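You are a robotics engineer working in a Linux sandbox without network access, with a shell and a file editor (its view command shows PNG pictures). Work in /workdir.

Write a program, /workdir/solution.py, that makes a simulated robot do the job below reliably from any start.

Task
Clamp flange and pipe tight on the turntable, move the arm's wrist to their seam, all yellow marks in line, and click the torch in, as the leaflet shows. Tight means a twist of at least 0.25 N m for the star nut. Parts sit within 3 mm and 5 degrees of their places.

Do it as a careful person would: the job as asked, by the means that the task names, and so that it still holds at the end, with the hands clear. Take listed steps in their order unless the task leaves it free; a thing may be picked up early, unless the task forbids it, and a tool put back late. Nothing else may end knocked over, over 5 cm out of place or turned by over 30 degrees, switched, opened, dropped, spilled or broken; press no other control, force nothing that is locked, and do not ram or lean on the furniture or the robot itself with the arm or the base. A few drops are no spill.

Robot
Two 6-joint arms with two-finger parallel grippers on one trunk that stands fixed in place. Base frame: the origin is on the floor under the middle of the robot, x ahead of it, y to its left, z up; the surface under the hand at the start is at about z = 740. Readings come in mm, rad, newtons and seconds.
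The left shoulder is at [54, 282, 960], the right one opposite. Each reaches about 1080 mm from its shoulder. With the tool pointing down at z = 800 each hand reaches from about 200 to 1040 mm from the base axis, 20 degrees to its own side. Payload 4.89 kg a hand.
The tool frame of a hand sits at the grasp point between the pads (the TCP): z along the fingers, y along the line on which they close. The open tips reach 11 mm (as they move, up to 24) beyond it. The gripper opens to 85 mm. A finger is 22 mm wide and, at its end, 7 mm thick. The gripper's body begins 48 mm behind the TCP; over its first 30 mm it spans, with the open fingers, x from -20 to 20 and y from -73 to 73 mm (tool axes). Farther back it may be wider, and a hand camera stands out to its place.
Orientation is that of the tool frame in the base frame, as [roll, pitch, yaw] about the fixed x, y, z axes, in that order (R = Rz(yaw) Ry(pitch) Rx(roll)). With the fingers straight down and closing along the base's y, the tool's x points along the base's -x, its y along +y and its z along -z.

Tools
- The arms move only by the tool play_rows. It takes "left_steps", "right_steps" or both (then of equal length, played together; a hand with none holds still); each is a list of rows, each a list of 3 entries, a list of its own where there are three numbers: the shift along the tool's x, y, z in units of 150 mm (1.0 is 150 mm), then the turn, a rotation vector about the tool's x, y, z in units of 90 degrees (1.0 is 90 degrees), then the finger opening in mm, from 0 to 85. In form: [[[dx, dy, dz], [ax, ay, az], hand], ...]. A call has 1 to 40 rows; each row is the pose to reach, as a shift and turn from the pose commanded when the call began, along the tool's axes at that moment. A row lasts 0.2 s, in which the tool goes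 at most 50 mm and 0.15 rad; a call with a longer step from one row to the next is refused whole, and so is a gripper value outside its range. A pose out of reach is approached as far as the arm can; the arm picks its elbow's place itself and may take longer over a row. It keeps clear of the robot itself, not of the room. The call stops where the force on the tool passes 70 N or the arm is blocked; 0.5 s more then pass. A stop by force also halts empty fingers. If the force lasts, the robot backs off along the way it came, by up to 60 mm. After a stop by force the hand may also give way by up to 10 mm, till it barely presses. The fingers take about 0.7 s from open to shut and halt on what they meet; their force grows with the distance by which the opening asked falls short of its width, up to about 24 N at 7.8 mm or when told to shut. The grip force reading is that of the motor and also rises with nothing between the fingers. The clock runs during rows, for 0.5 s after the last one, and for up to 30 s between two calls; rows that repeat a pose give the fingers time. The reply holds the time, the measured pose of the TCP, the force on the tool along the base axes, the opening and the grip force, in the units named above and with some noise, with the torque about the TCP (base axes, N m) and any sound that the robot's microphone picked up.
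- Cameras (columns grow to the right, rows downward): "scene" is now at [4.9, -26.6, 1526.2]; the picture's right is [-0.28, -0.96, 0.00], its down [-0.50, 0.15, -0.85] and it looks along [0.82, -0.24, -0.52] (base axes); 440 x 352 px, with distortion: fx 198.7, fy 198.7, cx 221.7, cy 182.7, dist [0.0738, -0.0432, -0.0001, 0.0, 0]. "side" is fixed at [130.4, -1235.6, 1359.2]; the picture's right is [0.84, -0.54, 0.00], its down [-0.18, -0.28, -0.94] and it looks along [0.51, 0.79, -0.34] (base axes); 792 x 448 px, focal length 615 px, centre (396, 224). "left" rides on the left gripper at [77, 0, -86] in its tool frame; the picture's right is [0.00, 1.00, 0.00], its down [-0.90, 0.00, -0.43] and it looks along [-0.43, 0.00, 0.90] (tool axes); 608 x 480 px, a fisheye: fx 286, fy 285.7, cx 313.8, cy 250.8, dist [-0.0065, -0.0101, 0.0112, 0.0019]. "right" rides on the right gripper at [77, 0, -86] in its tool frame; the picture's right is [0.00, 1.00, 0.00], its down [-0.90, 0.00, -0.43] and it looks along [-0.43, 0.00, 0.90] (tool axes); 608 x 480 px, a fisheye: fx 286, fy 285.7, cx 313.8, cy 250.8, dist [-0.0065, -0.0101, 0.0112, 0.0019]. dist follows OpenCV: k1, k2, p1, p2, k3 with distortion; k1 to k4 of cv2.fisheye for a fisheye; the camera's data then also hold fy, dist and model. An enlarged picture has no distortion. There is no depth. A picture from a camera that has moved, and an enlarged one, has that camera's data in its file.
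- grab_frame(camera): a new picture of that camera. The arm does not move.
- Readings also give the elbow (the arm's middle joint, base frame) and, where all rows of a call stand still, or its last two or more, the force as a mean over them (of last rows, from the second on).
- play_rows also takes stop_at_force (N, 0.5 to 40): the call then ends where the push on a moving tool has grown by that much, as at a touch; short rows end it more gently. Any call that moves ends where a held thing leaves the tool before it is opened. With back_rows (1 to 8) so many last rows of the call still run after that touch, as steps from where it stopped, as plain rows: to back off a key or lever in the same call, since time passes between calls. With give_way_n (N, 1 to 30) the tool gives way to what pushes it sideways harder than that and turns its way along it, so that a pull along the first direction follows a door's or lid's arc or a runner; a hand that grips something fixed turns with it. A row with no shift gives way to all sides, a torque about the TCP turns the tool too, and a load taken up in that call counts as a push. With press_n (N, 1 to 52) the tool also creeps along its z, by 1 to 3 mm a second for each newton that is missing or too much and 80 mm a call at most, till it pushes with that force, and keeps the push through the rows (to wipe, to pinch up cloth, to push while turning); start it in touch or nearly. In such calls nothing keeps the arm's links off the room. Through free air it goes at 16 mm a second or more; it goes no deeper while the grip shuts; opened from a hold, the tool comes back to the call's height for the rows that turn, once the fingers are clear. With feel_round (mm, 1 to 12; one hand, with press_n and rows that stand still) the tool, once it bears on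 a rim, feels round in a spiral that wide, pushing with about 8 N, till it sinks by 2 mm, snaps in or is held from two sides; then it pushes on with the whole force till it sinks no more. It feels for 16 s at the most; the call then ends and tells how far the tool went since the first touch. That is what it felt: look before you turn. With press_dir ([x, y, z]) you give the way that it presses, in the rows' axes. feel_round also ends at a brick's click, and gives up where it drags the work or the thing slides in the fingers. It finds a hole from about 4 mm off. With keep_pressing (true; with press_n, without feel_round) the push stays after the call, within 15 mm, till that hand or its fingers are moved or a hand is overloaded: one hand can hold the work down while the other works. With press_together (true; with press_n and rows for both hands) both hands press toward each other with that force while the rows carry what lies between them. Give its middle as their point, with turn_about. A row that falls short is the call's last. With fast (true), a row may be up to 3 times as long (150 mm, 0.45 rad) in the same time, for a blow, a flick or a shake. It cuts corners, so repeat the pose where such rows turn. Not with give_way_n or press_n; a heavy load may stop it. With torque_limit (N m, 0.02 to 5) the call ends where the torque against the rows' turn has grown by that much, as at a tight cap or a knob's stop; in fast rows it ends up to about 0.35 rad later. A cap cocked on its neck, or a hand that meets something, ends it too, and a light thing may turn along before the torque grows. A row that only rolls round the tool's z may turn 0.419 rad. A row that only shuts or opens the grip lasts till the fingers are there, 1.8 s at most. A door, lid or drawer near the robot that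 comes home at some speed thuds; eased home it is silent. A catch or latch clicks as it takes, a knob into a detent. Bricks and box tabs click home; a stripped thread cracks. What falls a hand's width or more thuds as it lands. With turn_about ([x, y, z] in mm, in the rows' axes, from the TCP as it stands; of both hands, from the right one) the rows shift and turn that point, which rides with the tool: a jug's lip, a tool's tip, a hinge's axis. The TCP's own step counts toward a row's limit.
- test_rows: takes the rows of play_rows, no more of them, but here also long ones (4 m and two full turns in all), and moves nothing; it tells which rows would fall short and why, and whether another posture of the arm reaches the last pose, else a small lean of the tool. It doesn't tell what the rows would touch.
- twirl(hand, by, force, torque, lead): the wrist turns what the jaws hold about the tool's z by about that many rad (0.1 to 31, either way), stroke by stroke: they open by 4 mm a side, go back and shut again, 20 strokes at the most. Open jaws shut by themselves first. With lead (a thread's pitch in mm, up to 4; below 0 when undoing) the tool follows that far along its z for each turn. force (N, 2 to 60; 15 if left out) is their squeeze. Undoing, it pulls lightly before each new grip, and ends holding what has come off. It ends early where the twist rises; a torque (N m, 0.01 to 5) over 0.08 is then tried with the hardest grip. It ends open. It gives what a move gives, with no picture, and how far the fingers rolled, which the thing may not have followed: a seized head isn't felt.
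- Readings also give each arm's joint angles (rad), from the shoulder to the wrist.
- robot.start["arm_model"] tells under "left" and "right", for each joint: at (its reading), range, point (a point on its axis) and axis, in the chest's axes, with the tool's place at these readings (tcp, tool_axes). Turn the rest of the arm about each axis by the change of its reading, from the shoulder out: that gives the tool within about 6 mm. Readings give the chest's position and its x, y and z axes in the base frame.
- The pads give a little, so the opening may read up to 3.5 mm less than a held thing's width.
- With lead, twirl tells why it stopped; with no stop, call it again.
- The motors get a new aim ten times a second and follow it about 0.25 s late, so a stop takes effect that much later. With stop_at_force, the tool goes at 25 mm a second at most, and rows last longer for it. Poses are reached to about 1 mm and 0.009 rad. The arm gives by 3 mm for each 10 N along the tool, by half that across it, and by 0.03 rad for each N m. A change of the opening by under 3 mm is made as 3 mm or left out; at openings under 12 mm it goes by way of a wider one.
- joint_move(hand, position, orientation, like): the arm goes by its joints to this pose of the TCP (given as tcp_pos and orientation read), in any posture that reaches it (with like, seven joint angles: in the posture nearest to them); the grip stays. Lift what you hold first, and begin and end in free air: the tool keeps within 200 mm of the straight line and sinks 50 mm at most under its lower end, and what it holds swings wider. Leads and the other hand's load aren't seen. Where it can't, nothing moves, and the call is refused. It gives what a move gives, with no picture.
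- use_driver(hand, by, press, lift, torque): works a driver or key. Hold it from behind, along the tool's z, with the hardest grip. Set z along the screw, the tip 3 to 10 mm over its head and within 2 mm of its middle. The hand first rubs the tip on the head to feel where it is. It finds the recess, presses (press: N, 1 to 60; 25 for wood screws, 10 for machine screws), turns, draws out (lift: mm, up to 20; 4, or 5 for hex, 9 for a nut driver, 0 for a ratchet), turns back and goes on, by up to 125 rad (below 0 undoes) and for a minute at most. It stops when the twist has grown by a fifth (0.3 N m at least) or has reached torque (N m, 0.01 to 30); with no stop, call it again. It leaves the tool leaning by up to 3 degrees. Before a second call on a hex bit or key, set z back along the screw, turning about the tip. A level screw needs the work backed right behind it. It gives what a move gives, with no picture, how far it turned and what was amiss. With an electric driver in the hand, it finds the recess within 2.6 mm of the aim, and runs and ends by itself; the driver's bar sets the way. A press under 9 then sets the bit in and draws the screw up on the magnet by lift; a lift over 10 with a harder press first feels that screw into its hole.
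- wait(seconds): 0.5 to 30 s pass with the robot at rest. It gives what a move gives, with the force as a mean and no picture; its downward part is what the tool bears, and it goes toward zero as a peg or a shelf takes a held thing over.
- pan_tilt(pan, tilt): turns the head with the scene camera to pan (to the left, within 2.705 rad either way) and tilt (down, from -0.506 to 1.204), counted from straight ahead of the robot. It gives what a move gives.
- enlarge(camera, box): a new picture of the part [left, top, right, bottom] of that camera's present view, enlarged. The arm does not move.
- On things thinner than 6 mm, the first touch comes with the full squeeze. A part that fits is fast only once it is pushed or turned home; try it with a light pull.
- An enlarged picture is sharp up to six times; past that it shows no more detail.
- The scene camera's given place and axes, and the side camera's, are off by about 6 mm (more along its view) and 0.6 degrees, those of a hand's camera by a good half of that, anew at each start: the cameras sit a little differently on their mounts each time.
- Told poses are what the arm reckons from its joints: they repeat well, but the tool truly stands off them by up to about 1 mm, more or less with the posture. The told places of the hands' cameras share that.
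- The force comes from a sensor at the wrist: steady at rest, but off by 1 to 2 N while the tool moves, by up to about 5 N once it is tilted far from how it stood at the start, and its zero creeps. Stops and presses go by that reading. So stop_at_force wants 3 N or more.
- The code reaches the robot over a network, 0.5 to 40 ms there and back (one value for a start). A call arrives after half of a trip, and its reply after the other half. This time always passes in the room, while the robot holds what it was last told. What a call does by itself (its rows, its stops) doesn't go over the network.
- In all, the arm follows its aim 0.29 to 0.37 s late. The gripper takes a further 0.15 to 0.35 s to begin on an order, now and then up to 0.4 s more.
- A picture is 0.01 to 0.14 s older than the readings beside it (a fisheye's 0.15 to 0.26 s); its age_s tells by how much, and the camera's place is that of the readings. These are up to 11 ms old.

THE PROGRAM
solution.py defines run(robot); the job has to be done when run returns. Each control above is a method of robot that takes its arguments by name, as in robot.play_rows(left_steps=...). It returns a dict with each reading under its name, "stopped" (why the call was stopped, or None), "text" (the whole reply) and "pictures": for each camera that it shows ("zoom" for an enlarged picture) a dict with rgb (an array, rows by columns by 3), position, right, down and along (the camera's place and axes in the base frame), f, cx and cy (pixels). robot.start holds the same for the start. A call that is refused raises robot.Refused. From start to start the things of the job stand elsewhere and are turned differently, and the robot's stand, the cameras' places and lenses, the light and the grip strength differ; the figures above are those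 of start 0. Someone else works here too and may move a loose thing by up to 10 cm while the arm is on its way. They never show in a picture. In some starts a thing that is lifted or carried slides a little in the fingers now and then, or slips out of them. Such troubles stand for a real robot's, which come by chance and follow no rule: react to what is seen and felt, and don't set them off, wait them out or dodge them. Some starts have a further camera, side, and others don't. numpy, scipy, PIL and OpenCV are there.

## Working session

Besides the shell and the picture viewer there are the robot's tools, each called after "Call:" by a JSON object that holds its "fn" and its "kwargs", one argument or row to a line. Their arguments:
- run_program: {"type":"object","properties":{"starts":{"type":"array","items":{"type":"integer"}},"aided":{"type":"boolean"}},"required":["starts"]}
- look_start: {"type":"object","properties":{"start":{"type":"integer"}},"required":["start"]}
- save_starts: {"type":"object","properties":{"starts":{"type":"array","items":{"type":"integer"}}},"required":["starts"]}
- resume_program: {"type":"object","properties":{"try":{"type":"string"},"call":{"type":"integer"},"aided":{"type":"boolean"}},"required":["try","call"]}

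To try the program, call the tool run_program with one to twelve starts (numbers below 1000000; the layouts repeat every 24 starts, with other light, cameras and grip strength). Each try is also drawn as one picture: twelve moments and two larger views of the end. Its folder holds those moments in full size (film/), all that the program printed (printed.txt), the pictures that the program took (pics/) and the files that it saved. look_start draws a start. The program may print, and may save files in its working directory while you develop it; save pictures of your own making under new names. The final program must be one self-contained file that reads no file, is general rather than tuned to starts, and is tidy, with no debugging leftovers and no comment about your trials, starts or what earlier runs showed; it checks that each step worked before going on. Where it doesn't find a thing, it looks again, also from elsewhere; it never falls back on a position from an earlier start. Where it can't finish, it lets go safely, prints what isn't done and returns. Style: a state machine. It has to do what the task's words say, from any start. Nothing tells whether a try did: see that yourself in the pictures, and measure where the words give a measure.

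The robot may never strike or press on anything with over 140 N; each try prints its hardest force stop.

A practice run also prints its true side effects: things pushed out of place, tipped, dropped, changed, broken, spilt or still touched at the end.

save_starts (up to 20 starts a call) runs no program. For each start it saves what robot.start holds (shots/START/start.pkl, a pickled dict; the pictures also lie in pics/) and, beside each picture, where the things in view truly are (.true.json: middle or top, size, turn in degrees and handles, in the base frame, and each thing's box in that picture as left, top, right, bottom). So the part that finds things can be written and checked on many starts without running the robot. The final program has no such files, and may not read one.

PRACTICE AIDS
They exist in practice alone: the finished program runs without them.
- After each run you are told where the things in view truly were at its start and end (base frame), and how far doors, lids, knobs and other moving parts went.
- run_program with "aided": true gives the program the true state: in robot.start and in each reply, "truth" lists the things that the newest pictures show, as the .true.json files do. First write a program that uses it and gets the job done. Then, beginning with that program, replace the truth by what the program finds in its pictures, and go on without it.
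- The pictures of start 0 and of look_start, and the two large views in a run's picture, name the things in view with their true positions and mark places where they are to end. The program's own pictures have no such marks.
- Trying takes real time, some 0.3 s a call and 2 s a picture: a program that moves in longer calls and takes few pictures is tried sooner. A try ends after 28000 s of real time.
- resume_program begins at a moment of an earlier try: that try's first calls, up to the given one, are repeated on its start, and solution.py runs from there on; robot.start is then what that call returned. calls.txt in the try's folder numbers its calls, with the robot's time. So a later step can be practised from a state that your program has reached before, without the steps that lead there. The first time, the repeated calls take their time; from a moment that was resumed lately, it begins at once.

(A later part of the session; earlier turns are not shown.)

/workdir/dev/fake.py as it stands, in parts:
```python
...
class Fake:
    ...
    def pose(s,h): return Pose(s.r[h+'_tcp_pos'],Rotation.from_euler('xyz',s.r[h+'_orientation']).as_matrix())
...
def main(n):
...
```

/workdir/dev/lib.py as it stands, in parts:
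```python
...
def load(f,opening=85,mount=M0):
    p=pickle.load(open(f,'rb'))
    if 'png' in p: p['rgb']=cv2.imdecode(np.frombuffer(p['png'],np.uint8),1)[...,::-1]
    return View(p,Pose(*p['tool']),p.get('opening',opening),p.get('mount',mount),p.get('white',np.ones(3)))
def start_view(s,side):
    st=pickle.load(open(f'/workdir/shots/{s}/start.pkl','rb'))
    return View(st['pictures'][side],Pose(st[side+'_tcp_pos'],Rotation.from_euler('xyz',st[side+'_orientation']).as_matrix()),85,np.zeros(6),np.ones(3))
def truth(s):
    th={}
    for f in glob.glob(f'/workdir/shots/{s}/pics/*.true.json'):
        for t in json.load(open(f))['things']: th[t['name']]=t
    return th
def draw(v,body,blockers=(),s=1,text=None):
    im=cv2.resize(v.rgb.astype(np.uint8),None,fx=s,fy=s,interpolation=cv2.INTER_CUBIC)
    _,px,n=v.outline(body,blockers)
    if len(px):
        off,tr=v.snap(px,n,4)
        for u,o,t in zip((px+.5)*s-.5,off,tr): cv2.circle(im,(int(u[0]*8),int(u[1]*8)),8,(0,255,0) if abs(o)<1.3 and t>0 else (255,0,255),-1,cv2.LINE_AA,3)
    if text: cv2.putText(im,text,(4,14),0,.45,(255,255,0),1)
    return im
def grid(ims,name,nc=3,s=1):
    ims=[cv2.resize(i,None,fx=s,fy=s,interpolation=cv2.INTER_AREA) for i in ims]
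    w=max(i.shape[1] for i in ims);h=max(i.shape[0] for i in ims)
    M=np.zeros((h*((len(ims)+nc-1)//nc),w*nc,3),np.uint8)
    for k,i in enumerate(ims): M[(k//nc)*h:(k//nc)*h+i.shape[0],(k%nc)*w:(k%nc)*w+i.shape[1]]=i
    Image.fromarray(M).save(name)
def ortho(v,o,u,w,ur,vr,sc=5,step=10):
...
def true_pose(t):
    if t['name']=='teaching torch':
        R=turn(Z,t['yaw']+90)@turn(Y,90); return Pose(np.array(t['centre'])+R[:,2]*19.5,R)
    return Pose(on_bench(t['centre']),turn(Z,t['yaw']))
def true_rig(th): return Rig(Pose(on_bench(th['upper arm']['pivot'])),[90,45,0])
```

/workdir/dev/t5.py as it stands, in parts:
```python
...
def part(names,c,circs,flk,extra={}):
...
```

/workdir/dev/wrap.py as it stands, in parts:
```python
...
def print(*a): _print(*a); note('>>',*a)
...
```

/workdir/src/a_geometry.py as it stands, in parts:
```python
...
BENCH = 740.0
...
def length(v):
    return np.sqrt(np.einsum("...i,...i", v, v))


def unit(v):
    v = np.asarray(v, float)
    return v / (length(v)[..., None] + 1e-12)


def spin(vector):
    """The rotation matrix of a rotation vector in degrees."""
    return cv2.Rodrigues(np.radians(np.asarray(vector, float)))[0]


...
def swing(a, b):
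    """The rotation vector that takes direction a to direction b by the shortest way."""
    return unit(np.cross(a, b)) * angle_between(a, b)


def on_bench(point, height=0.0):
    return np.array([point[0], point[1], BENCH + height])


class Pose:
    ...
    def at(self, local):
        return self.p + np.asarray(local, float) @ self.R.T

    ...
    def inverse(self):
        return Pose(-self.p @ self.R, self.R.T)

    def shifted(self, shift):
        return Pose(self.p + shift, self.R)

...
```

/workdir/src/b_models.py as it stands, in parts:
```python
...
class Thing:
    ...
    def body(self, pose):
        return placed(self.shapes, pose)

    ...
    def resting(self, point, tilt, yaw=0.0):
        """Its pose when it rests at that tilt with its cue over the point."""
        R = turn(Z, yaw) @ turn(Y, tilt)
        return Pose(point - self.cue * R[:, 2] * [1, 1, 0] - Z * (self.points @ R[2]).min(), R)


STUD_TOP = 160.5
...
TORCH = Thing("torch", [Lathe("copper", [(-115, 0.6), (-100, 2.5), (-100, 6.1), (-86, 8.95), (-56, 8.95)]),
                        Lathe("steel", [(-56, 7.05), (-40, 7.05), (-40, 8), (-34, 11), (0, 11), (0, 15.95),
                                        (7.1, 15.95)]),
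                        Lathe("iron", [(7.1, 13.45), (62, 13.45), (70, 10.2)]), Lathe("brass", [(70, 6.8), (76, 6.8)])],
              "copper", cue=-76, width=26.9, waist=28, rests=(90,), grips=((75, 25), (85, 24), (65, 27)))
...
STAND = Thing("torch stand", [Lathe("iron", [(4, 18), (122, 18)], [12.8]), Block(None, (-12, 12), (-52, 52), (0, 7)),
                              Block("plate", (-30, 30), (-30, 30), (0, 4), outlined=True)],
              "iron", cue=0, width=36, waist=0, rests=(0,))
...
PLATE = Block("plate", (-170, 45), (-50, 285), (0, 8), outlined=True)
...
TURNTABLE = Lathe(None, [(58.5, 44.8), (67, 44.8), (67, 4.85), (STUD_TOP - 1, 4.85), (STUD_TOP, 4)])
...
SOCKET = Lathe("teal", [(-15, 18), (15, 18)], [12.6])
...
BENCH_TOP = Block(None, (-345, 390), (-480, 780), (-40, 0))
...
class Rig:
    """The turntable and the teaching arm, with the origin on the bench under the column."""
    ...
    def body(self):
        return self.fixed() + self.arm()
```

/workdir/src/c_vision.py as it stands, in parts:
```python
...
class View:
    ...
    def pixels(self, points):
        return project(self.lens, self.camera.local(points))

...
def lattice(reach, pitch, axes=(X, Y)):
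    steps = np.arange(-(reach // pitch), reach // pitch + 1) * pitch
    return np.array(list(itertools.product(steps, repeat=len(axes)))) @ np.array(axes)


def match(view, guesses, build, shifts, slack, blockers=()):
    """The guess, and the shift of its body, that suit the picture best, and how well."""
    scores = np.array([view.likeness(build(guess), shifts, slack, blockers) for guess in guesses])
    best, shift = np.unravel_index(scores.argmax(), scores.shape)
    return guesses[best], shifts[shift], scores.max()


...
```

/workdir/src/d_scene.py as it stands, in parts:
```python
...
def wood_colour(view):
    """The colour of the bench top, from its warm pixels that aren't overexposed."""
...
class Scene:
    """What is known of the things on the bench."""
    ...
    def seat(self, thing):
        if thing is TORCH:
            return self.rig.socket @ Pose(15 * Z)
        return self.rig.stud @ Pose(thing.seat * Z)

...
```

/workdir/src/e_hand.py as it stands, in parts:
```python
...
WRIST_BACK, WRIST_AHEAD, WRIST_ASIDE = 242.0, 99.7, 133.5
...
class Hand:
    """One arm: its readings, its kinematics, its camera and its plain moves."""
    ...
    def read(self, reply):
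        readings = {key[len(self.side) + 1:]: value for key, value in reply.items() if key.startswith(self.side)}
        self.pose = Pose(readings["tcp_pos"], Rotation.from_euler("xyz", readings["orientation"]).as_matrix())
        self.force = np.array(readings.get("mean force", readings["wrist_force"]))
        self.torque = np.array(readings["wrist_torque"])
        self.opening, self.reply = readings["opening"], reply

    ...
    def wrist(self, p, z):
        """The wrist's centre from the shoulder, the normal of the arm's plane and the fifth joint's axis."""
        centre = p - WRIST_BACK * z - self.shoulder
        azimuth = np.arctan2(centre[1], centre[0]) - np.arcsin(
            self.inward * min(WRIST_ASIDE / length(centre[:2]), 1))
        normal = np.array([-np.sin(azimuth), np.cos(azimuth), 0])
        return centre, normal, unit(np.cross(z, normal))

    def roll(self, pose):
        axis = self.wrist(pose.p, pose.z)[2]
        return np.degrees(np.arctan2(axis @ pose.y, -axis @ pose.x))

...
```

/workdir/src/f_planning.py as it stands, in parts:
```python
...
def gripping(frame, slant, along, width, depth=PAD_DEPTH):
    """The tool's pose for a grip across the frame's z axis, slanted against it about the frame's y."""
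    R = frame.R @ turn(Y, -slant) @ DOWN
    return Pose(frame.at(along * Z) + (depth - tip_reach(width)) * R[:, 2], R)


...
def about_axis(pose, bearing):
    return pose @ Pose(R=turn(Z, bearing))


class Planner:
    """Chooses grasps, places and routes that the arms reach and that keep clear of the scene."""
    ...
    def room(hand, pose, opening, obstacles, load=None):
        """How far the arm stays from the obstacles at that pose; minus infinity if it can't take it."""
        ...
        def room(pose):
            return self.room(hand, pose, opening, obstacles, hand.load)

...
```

```bash
cd /workdir && python - <<'EOF'
import re
s=open('src/a_geometry.py').read()
s=s.replace('''def spin(vector):''','''def cross(a, b):
    return np.array([a[1] * b[2] - a[2] * b[1], a[2] * b[0] - a[0] * b[2], a[0] * b[1] - a[1] * b[0]])


def spin(vector):''')
open('src/a_geometry.py','w').write(s)
import glob
for f in glob.glob('src/*.py'):
    s=open(f).read(); open(f,'w').write(s.replace('np.cross(','cross('))
EOF
cat > dev/t19.py <<'EOF'
src=open('/workdir/dev/fake.py').read().split("for n in sys.argv[1:]")[0]
exec(src)
_d=Planner.delivery
def d(self,load):
    r=_d(self,load)
    if r is None:
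        thing,hand=load.thing,self.right; seat=self.scene.seat(thing)
        print('no delivery',thing.name,load.pose.p,load.pose.z,'seat',seat.p)
        out = TORCH_OUT if thing is TORCH else STUD_TOP + ABOVE_STUD - thing.seat
        near = [TURNTABLE, SOCKET] + [shape for part in self.scene.fitted for shape in part.shapes]
        obstacles = [item for item in self.obstacles(thing) if item[0] not in near]
        for b in range(0,360,20):
            tool=about_axis(seat,b)@load.pose.inverse()
            print(b,round(hand.roll(tool)),[round(self.room(hand, tool.shifted(k * out * seat.z), 60, obstacles),1) for k in (0, 0.3, 0.6, 1)])
        raise SystemExit
    return r
Planner.delivery=d
main(int(sys.argv[1]))
EOF
OMP_NUM_THREADS=1 timeout 100 python -u dev/t19.py 8
```

```text
no delivery star nut [ 0.    0.   29.75] [ 0.  0. -1.] seat [870. -30. 887.]
0 17 [-inf, -inf, -inf, -inf]
20 -3 [-inf, -inf, -inf, -inf]
40 -23 [-inf, -inf, -inf, -inf]
60 -43 [-inf, -inf, -inf, -inf]
80 -63 [-inf, -inf, -inf, -inf]
100 -83 [-inf, -inf, -inf, -inf]
120 -103 [-inf, -inf, -inf, -inf]
140 -123 [-inf, -inf, -inf, -inf]
160 -143 [-inf, -inf, -inf, -inf]
180 -163 [-inf, -inf, -inf, -inf]
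200 177 [-inf, -inf, -inf, -inf]
220 157 [-inf, -inf, -inf, -inf]
240 137 [-inf, -inf, -inf, -inf]
260 117 [-inf, -inf, -inf, -inf]
280 97 [-inf, -inf, -inf, -inf]
300 77 [-inf, -inf, -inf, -inf]
320 57 [-inf, -inf, -inf, -inf]
340 37 [-inf, -inf, -inf, -inf]
8 sim 97 cpu 2 mand:r25/7/49 short8 flan:r25/-4/80 short12 pipe:r38/6/56->[755.  92.] pipe:r12/-3/56 wash:r12/3/62 OK
```

```bash
cd /workdir && cat > dev/t20.py <<'EOF'
exec(open('/workdir/dev/lib.py').read())
class R: pass
for n in range(20):
    r=R(); r.start=pickle.load(open(f'/workdir/shots/{n}/start.pkl','rb')); h=Hand(r,'right'); rig=true_rig(truth(n))
    out=[]
    for hh in (160,177,208,230):
        p=rig.stud.at(hh*Z); c,nm,ax=h.wrist(p,-Z); e=c-WRIST_AHEAD*ax-WRIST_ASIDE*nm; out.append(round(length(e)))
    print(n,h.shoulder,rig.stud.p,out,r.start['chest axes'][0])
EOF
python dev/t20.py
```

```text
0 [  59.9 -420.1  959.9] [ 820. -130.  740.] [726, 731, 740, 747] [1.0, -0.0002, 0.0]
1 [  59.8 -420.   960.1] [ 820. -130.  740.] [726, 731, 740, 747] [1.0, -0.0002, 0.0]
2 [  59.9 -420.   959.9] [ 820. -130.  740.] [726, 730, 740, 747] [1.0, -0.0002, 0.0]
3 [  60.1 -420.1  959.7] [ 820. -230.  740.] [696, 701, 711, 718] [1.0, 0.0, 0.0]
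4 [  60.1 -419.9  960.1] [870. -80. 740.] [790, 794, 802, 809] [1.0, -0.0002, 0.0]
5 [  60.  -420.   959.9] [ 820. -180.  740.] [710, 714, 724, 731] [1.0, -0.0002, 0.0]
6 [  60.1 -420.   960.3] [820. -80. 740.] [745, 749, 758, 765] [1.0, -0.0002, 0.0]
7 [  60.2 -419.9  960.2] [820. -80. 740.] [744, 749, 758, 765] [1.0, -0.0002, 0.0]
8 [  59.9 -420.1  960. ] [870. -30. 740.] [810, 814, 822, 829] [1.0, -0.0002, 0.0]
9 [  60.1 -420.   960.1] [ 820. -130.  740.] [726, 730, 739, 746] [1.0, -0.0002, 0.0]
10 [  60.1 -420.   960. ] [ 820. -130.  740.] [726, 730, 739, 746] [1.0, -0.0002, 0.0]
11 [  60.  -420.   960.1] [ 820. -130.  740.] [726, 730, 739, 747] [1.0, -0.0002, 0.0]
12 [  60.1 -420.1  959.9] [ 820. -230.  740.] [696, 701, 710, 718] [1.0, -0.0002, 0.0]
13 [  60.  -419.8  960.1] [820. -80. 740.] [745, 749, 758, 765] [1.0, -0.0002, 0.0]
14 [  60.1 -420.1  959.9] [ 820. -130.  740.] [726, 730, 739, 747] [1.0, -0.0002, 0.0]
15 [  59.8 -419.9  960. ] [ 820. -130.  740.] [726, 731, 740, 747] [1.0, 0.0, 0.0]
16 [  60.  -419.9  959.9] [ 820. -130.  740.] [726, 730, 739, 747] [1.0, -0.0002, 0.0]
17 [  60.  -419.8  960. ] [ 820. -130.  740.] [726, 730, 739, 746] [1.0, -0.0002, 0.0]
18 [  60.  -419.9  959.9] [ 820. -130.  740.] [726, 730, 739, 747] [1.0, 0.0, 0.0]
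19 [  60.1 -420.1  960.2] [ 820. -180.  740.] [710, 714, 723, 731] [1.0, -0.0002, 0.0]
```

```bash
cd /workdir && cat > dev/t19.py <<'EOF'
src=open('/workdir/dev/fake.py').read().split("for n in sys.argv[1:]")[0]
exec(src)
_r=Planner.route
def r(self,hand,goal,without=None):
    try: return _r(self,hand,goal,without)
    except Mishap:
        obstacles, opening = self.obstacles(without), round(max(hand.opening, hand.grip))
        print('no route',hand.aim.p,hand.aim.z,hand.roll(hand.aim),'->',goal.p,goal.z,hand.roll(goal),opening,hand.load)
        print('ends',self.room(hand,hand.aim,opening,obstacles,hand.load),self.room(hand,goal,opening,obstacles,hand.load))
        for h in (110,170,240,300,360,420):
            print(h,[round(self.room(hand,p.shifted(max(BENCH+h-p.p[2],0)*Z),opening,obstacles,hand.load),1) for p in (hand.aim,goal)])
        print([round(self.room(hand,goal.shifted(k*Z),opening,obstacles,hand.load),1) for k in range(0,300,20)])
        raise SystemExit
Planner.route=r
main(int(sys.argv[1]))
EOF
OMP_NUM_THREADS=1 timeout 100 python -u dev/t19.py 0
```

```text
no route [ 640. -460. 1130.] [ 0.34  0.   -0.94] -18.983496125669785 -> [ 926.76 -455.24  828.08] [-0.18 -0.18 -0.97] -51.88933032651599 85 None
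ends 30.0 8.448036499414815
110 [30.0, -inf]
170 [30.0, -inf]
240 [30.0, -inf]
300 [30.0, -inf]
360 [30.0, -inf]
420 [30.0, -inf]
[np.float64(8.4), -inf, -inf, -inf, -inf, -inf, -inf, -inf, -inf, -inf, -inf, -inf, -inf, -inf, -inf]
0 sim 184 cpu 5 mand:r25/-2/49 short8 flan:r25/3/80 short12 pipe:r12/4/56 wash:l25/-6/62->[810.  33.] wash:r12/7/62 star:r25/10/62->[707. 168.] star:r0/3/62 OK
```

```bash
cd /workdir && cat > dev/t20.py <<'EOF'
exec(open('/workdir/dev/lib.py').read())
class R: pass
for n in range(20):
    r=R(); r.start=pickle.load(open(f'/workdir/shots/{n}/start.pkl','rb')); h=Hand(r,'right'); th=truth(n); rig=true_rig(th)
    P=true_pose(th['teaching torch']); sc=Scene(rig); sc.loose={TORCH:P,STAND:rig.base@Pose([-50,-220,0])}; sc.rig=Rig(rig.base,[0,90,45]); pl=Planner(sc,h,h)
    level=unit(cross(Z,P.z)); P=Pose(P.p,np.array([cross(level,P.z),level,P.z]).T)
    out=[]
    for lean in (0,10,-10,20,-20):
      for slant in (90,75,105,60,120):
        best=None
        for b in (0,180):
          for sg in (1,-1):
            tool=gripping(about_axis(P,b+lean),sg*slant,30,26.9,10)
            if tool.z[2]>-.4: continue
            c,nm,ax=h.wrist(tool.p+60*Z,tool.z); e=length(c-WRIST_AHEAD*ax-WRIST_ASIDE*nm)
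            ob=[i for i in pl.obstacles(TORCH) if i[0] not in (BENCH_TOP,PLATE)]
            rm=min(pl.room(h,tool.shifted(k*Z),49,ob) for k in (0,30,60))
            if rm>4 and (best is None or rm>best[0]): best=(rm,e,h.roll(tool))
        if best: out.append(f'{slant}/{lean}:{best[0]:.0f},{best[1]:.0f}')
    print(n,(P.at(30*Z)-rig.base.p)[:2].round(),P.at(30*Z)[:2].round(),'tail az %.0f'%np.degrees(np.arctan2(P.z[1],P.z[0])),' '.join(out[:7]))
EOF
OMP_NUM_THREADS=1 python dev/t20.py
```

```text
0 [   8. -114.] [ 928. -454.] tail az 45 90/0:21,767 105/0:14,721 90/10:28,803 105/10:10,756 90/-10:9,733 105/-10:15,689 120/-10:11,654
1 [  18. -283.] [ 938. -623.] tail az -53 90/0:16,799 90/10:16,770 90/20:16,743 75/20:30,801 105/-20:13,806
2 [ -79. -192.] [ 841. -532.] tail az -68 105/20:8,581 120/20:6,566
3 [ -97. -191.] [ 823. -631.] tail az -141 
4 [-148. -327.] [ 822. -617.] tail az -25 90/0:30,685 75/0:30,756 105/0:30,618 120/0:30,562 90/10:30,678 75/10:30,750 105/10:30,610
5 [  27. -261.] [ 947. -651.] tail az -27 90/20:6,798
6 [128. -65.] [1048. -355.] tail az 83 105/-20:30,794 120/-20:18,794
7 [  32. -182.] [ 952. -472.] tail az -22 90/0:19,791 90/10:16,777 90/-10:23,807 105/-20:6,758
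8 [ -91. -253.] [ 879. -493.] tail az -64 
9 [-166. -187.] [ 754. -527.] tail az -160 90/0:30,601 75/0:30,540 105/0:28,664 60/0:30,487 120/0:8,726 90/10:30,578 75/10:30,519
10 [-79. -90.] [ 841. -430.] tail az 119 90/0:12,679 75/0:11,646 105/0:26,717 60/0:9,620 120/0:6,758 90/10:6,721 105/10:22,757
11 [-123. -389.] [ 797. -729.] tail az -72 90/0:30,698 75/0:30,746 105/0:30,654 60/0:30,797 120/0:30,619 90/10:30,663 75/10:30,713
12 [-215. -285.] [ 705. -725.] tail az 162 90/0:30,611 75/0:30,543 105/0:30,683 60/0:30,484 120/0:30,753 90/10:30,606 75/10:30,538
13 [ 63. -17.] [ 983. -307.] tail az -176 
14 [ -98. -177.] [ 822. -517.] tail az -28 105/0:15,602 120/0:17,550 105/10:15,587 120/10:19,536 105/-10:15,619 120/-10:15,565 105/20:15,573
15 [ -77. -323.] [ 843. -663.] tail az -129 90/0:29,718 75/0:30,694 105/0:12,745 60/0:30,675 90/10:23,675 75/10:30,652 60/10:30,637
16 [ -79. -127.] [ 841. -467.] tail az 138 90/0:22,681 75/0:28,628 105/0:9,739 60/0:29,585 90/10:29,711 75/10:27,656 105/10:15,767
17 [ -24. -120.] [ 896. -460.] tail az -177 90/0:13,735 75/0:12,667 105/0:14,806 60/0:12,610 90/10:9,730 75/10:17,664 105/10:9,802
18 [-109.  -99.] [ 811. -439.] tail az -89 90/0:30,650 75/0:30,656 105/0:30,648 60/0:23,666 120/0:19,650 90/10:30,603 75/10:30,610
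19 [-206. -142.] [ 714. -532.] tail az 160 90/0:30,562 75/0:30,494 105/0:30,634 60/0:30,436 120/0:30,704 90/10:30,571 75/10:30,503
```

```bash
cd /workdir && cat > dev/t21.py <<'EOF'
exec(open('/workdir/dev/lib.py').read())
ims=[]
for n in (2,3,5,8,13,14):
    th=truth(n); rig=true_rig(th); P=true_pose(th['teaching torch']); print(n,th['teaching torch'],[ (k,v['centre'],v.get('yaw')) for k,v in th.items() if 'stand' in k])
    v=load(f'runs/013_start{n}/v002.pkl') if n<12 else start_view(n,'right')
    im=draw(v,TORCH.body(P),s=4); c=((v.pixels(P.p[None])[0])*4).astype(int)
    x0,y0=np.clip(c-240,0,None); ims.append(np.ascontiguousarray(im[y0:y0+480,x0:x0+480]))
grid(ims,'my/torch6.png')
EOF
OMP_NUM_THREADS=1 python dev/t21.py
```

```text
2 {'name': 'teaching torch', 'centre': [822.0, -486.0, 756.0], 'size': [32.0, 32.0, 191.0], 'yaw': -158.0, 'tilt': 90, 'foot_top_z': [740.0, 772.0], 'box': [52, 273, 90, 327]} []
3 {'name': 'teaching torch', 'centre': [861.0, -600.0, 754.0], 'size': [32.0, 32.0, 191.0], 'yaw': 129.0, 'tilt': 85, 'foot_top_z': [727.0, 782.0], 'box': [24, 297, 74, 333]} []
5 {'name': 'teaching torch', 'centre': [903.0, -629.0, 756.0], 'size': [32.0, 32.0, 191.0], 'yaw': -117.0, 'tilt': 90, 'foot_top_z': [740.0, 772.0], 'box': [38, 295, 70, 323]} []
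8 {'name': 'teaching torch', 'centre': [857.0, -449.0, 754.0], 'size': [32.0, 32.0, 191.0], 'yaw': -154.0, 'tilt': 86, 'foot_top_z': [729.0, 780.0], 'box': [63, 293, 85, 333]} []
13 {'name': 'teaching torch', 'centre': [1032.0, -304.0, 756.0], 'size': [32.0, 32.0, 191.0], 'yaw': 94.0, 'tilt': 90, 'foot_top_z': [740.0, 772.0], 'box': [70, 322, 112, 342]} []
14 {'name': 'teaching torch', 'centre': [778.0, -494.0, 756.0], 'size': [32.0, 32.0, 191.0], 'yaw': -118.0, 'tilt': 90, 'foot_top_z': [734.0, 778.0], 'box': [56, 257, 69, 312]} []
```

View /workdir/my/torch6.png

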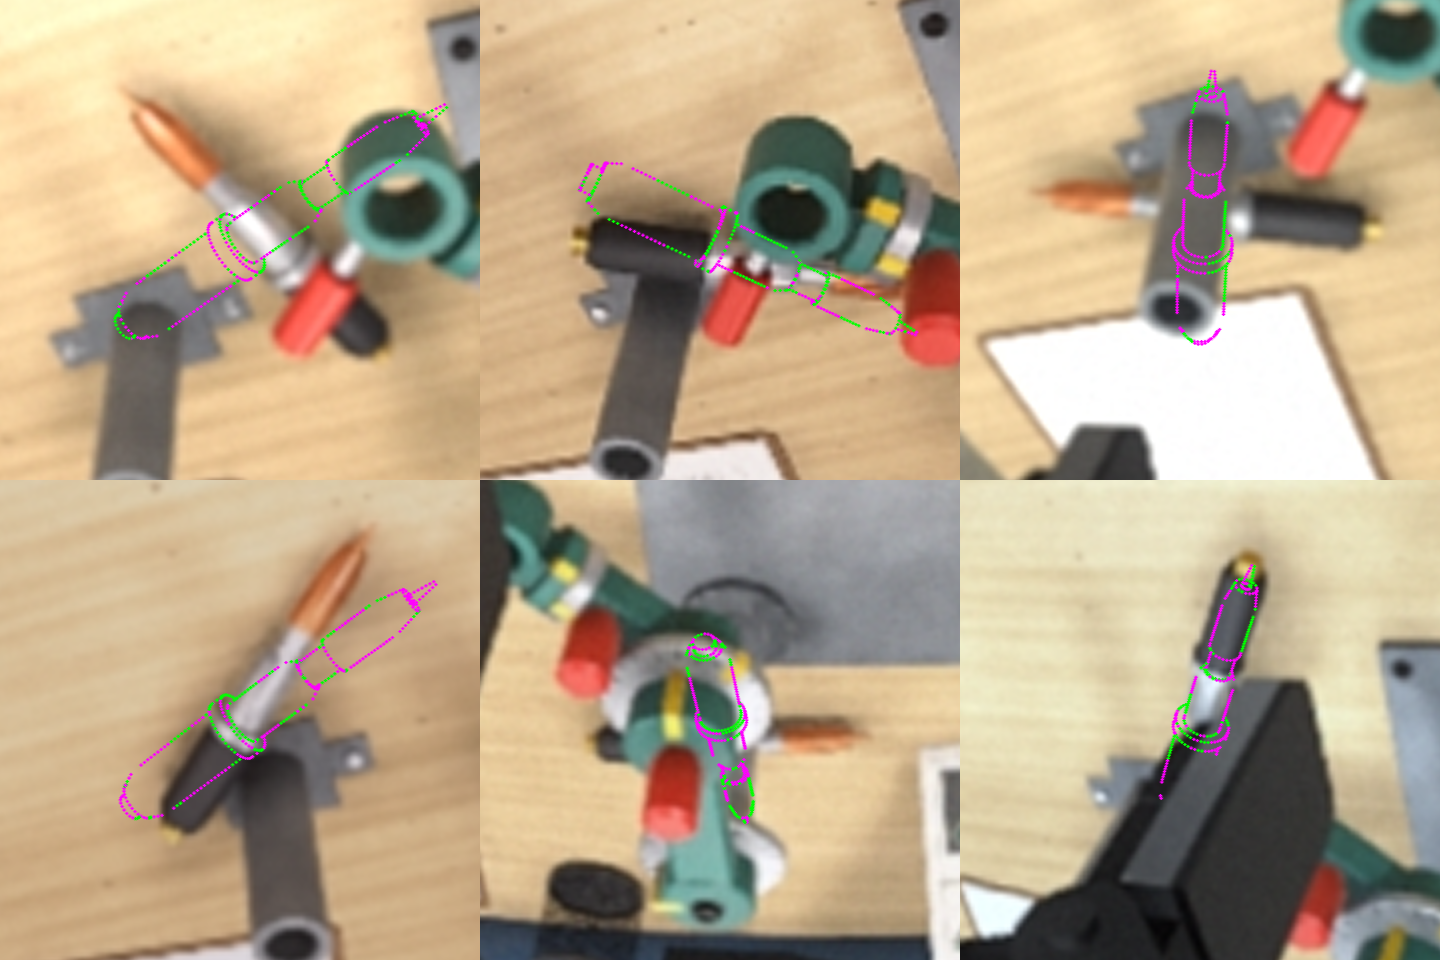

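```bash
cd /workdir && cat > dev/t21.py <<'EOF'
exec(open('/workdir/dev/lib.py').read())
ims=[]; out={}
for n in range(20):
    th=truth(n); rig=true_rig(th); c=np.array(th['teaching torch']['centre'])
    vs=[load(f'runs/013_start{n}/v00{k}.pkl',mount=np.zeros(6)) for k in (2,3)] if n<12 else [start_view(n,'right')]
    best=None
    for v in vs:
        v.white=wood_colour(v)
        bl=rig.body()+STAND.body(rig.base@Pose([-50,-220,0]))
        gs=[]
        for yaw in range(0,360,3):
            p=TORCH.resting(on_bench(c),90,yaw); gs.append(p.shifted((c-p.at(TORCH.middle))*[1,1,0]))
        p,sh,s=match(v,gs,TORCH.body,lattice(9,1.5),1.5,bl)
        if best is None or s>best[0]: best=(s,p,sh,v,bl)
    s,P,sh,v,bl=best; out[n]=(P.p,P.R)
    im=draw(v,TORCH.body(P.shifted(sh)),bl,s=2); cc=((v.pixels(P.p[None])[0])*2).astype(int)
    x0,y0=np.clip(cc-140,0,None); im=np.ascontiguousarray(im[y0:y0+280,x0:x0+280]); cv2.putText(im,f'{n} {s:.2f}',(4,16),0,.5,(255,0,0),1); ims.append(im)
pickle.dump(out,open('dev/torches.pkl','wb'))
grid(ims,'my/torch20.png',5)
EOF
OMP_NUM_THREADS=1 python dev/t21.py
```

```text
(no output)
```

View /workdir/my/torch20.png

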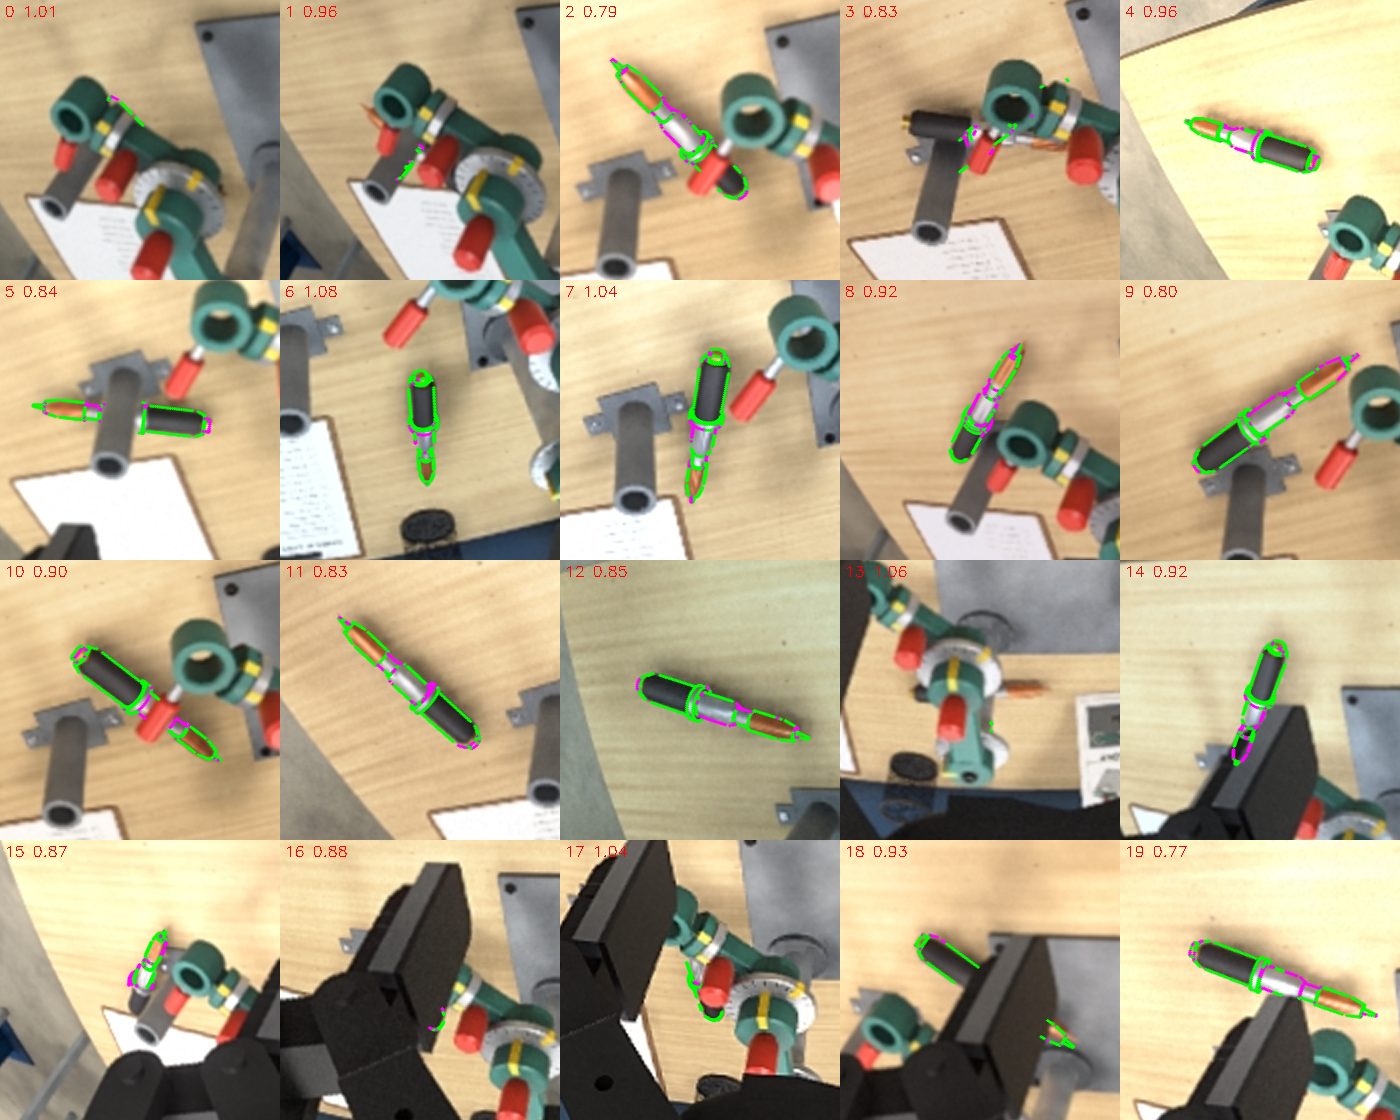

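```bash
cd /workdir && cat > dev/t22.py <<'EOF'
exec(open('/workdir/dev/lib.py').read())
print(list(truth(6)))
ims=[]
for n in (0,3,4,6,8,11):
    th=truth(n); rig=true_rig(th); v=load(f'runs/013_start{n}/v002.pkl',mount=np.zeros(6))
    im=ortho(v,rig.base.p,-Y,X,(-100,500),(0,450),sc=.8,step=50); ims.append(im)
grid(ims,'my/back.png',3)
EOF
OMP_NUM_THREADS=1 python dev/t22.py
```

```text
['copper mandrel', 'steel flange', 'pipe stub', 'brass clamp washer', 'star nut', 'teaching torch', 'forearm', 'wrist', 'upper arm']
```

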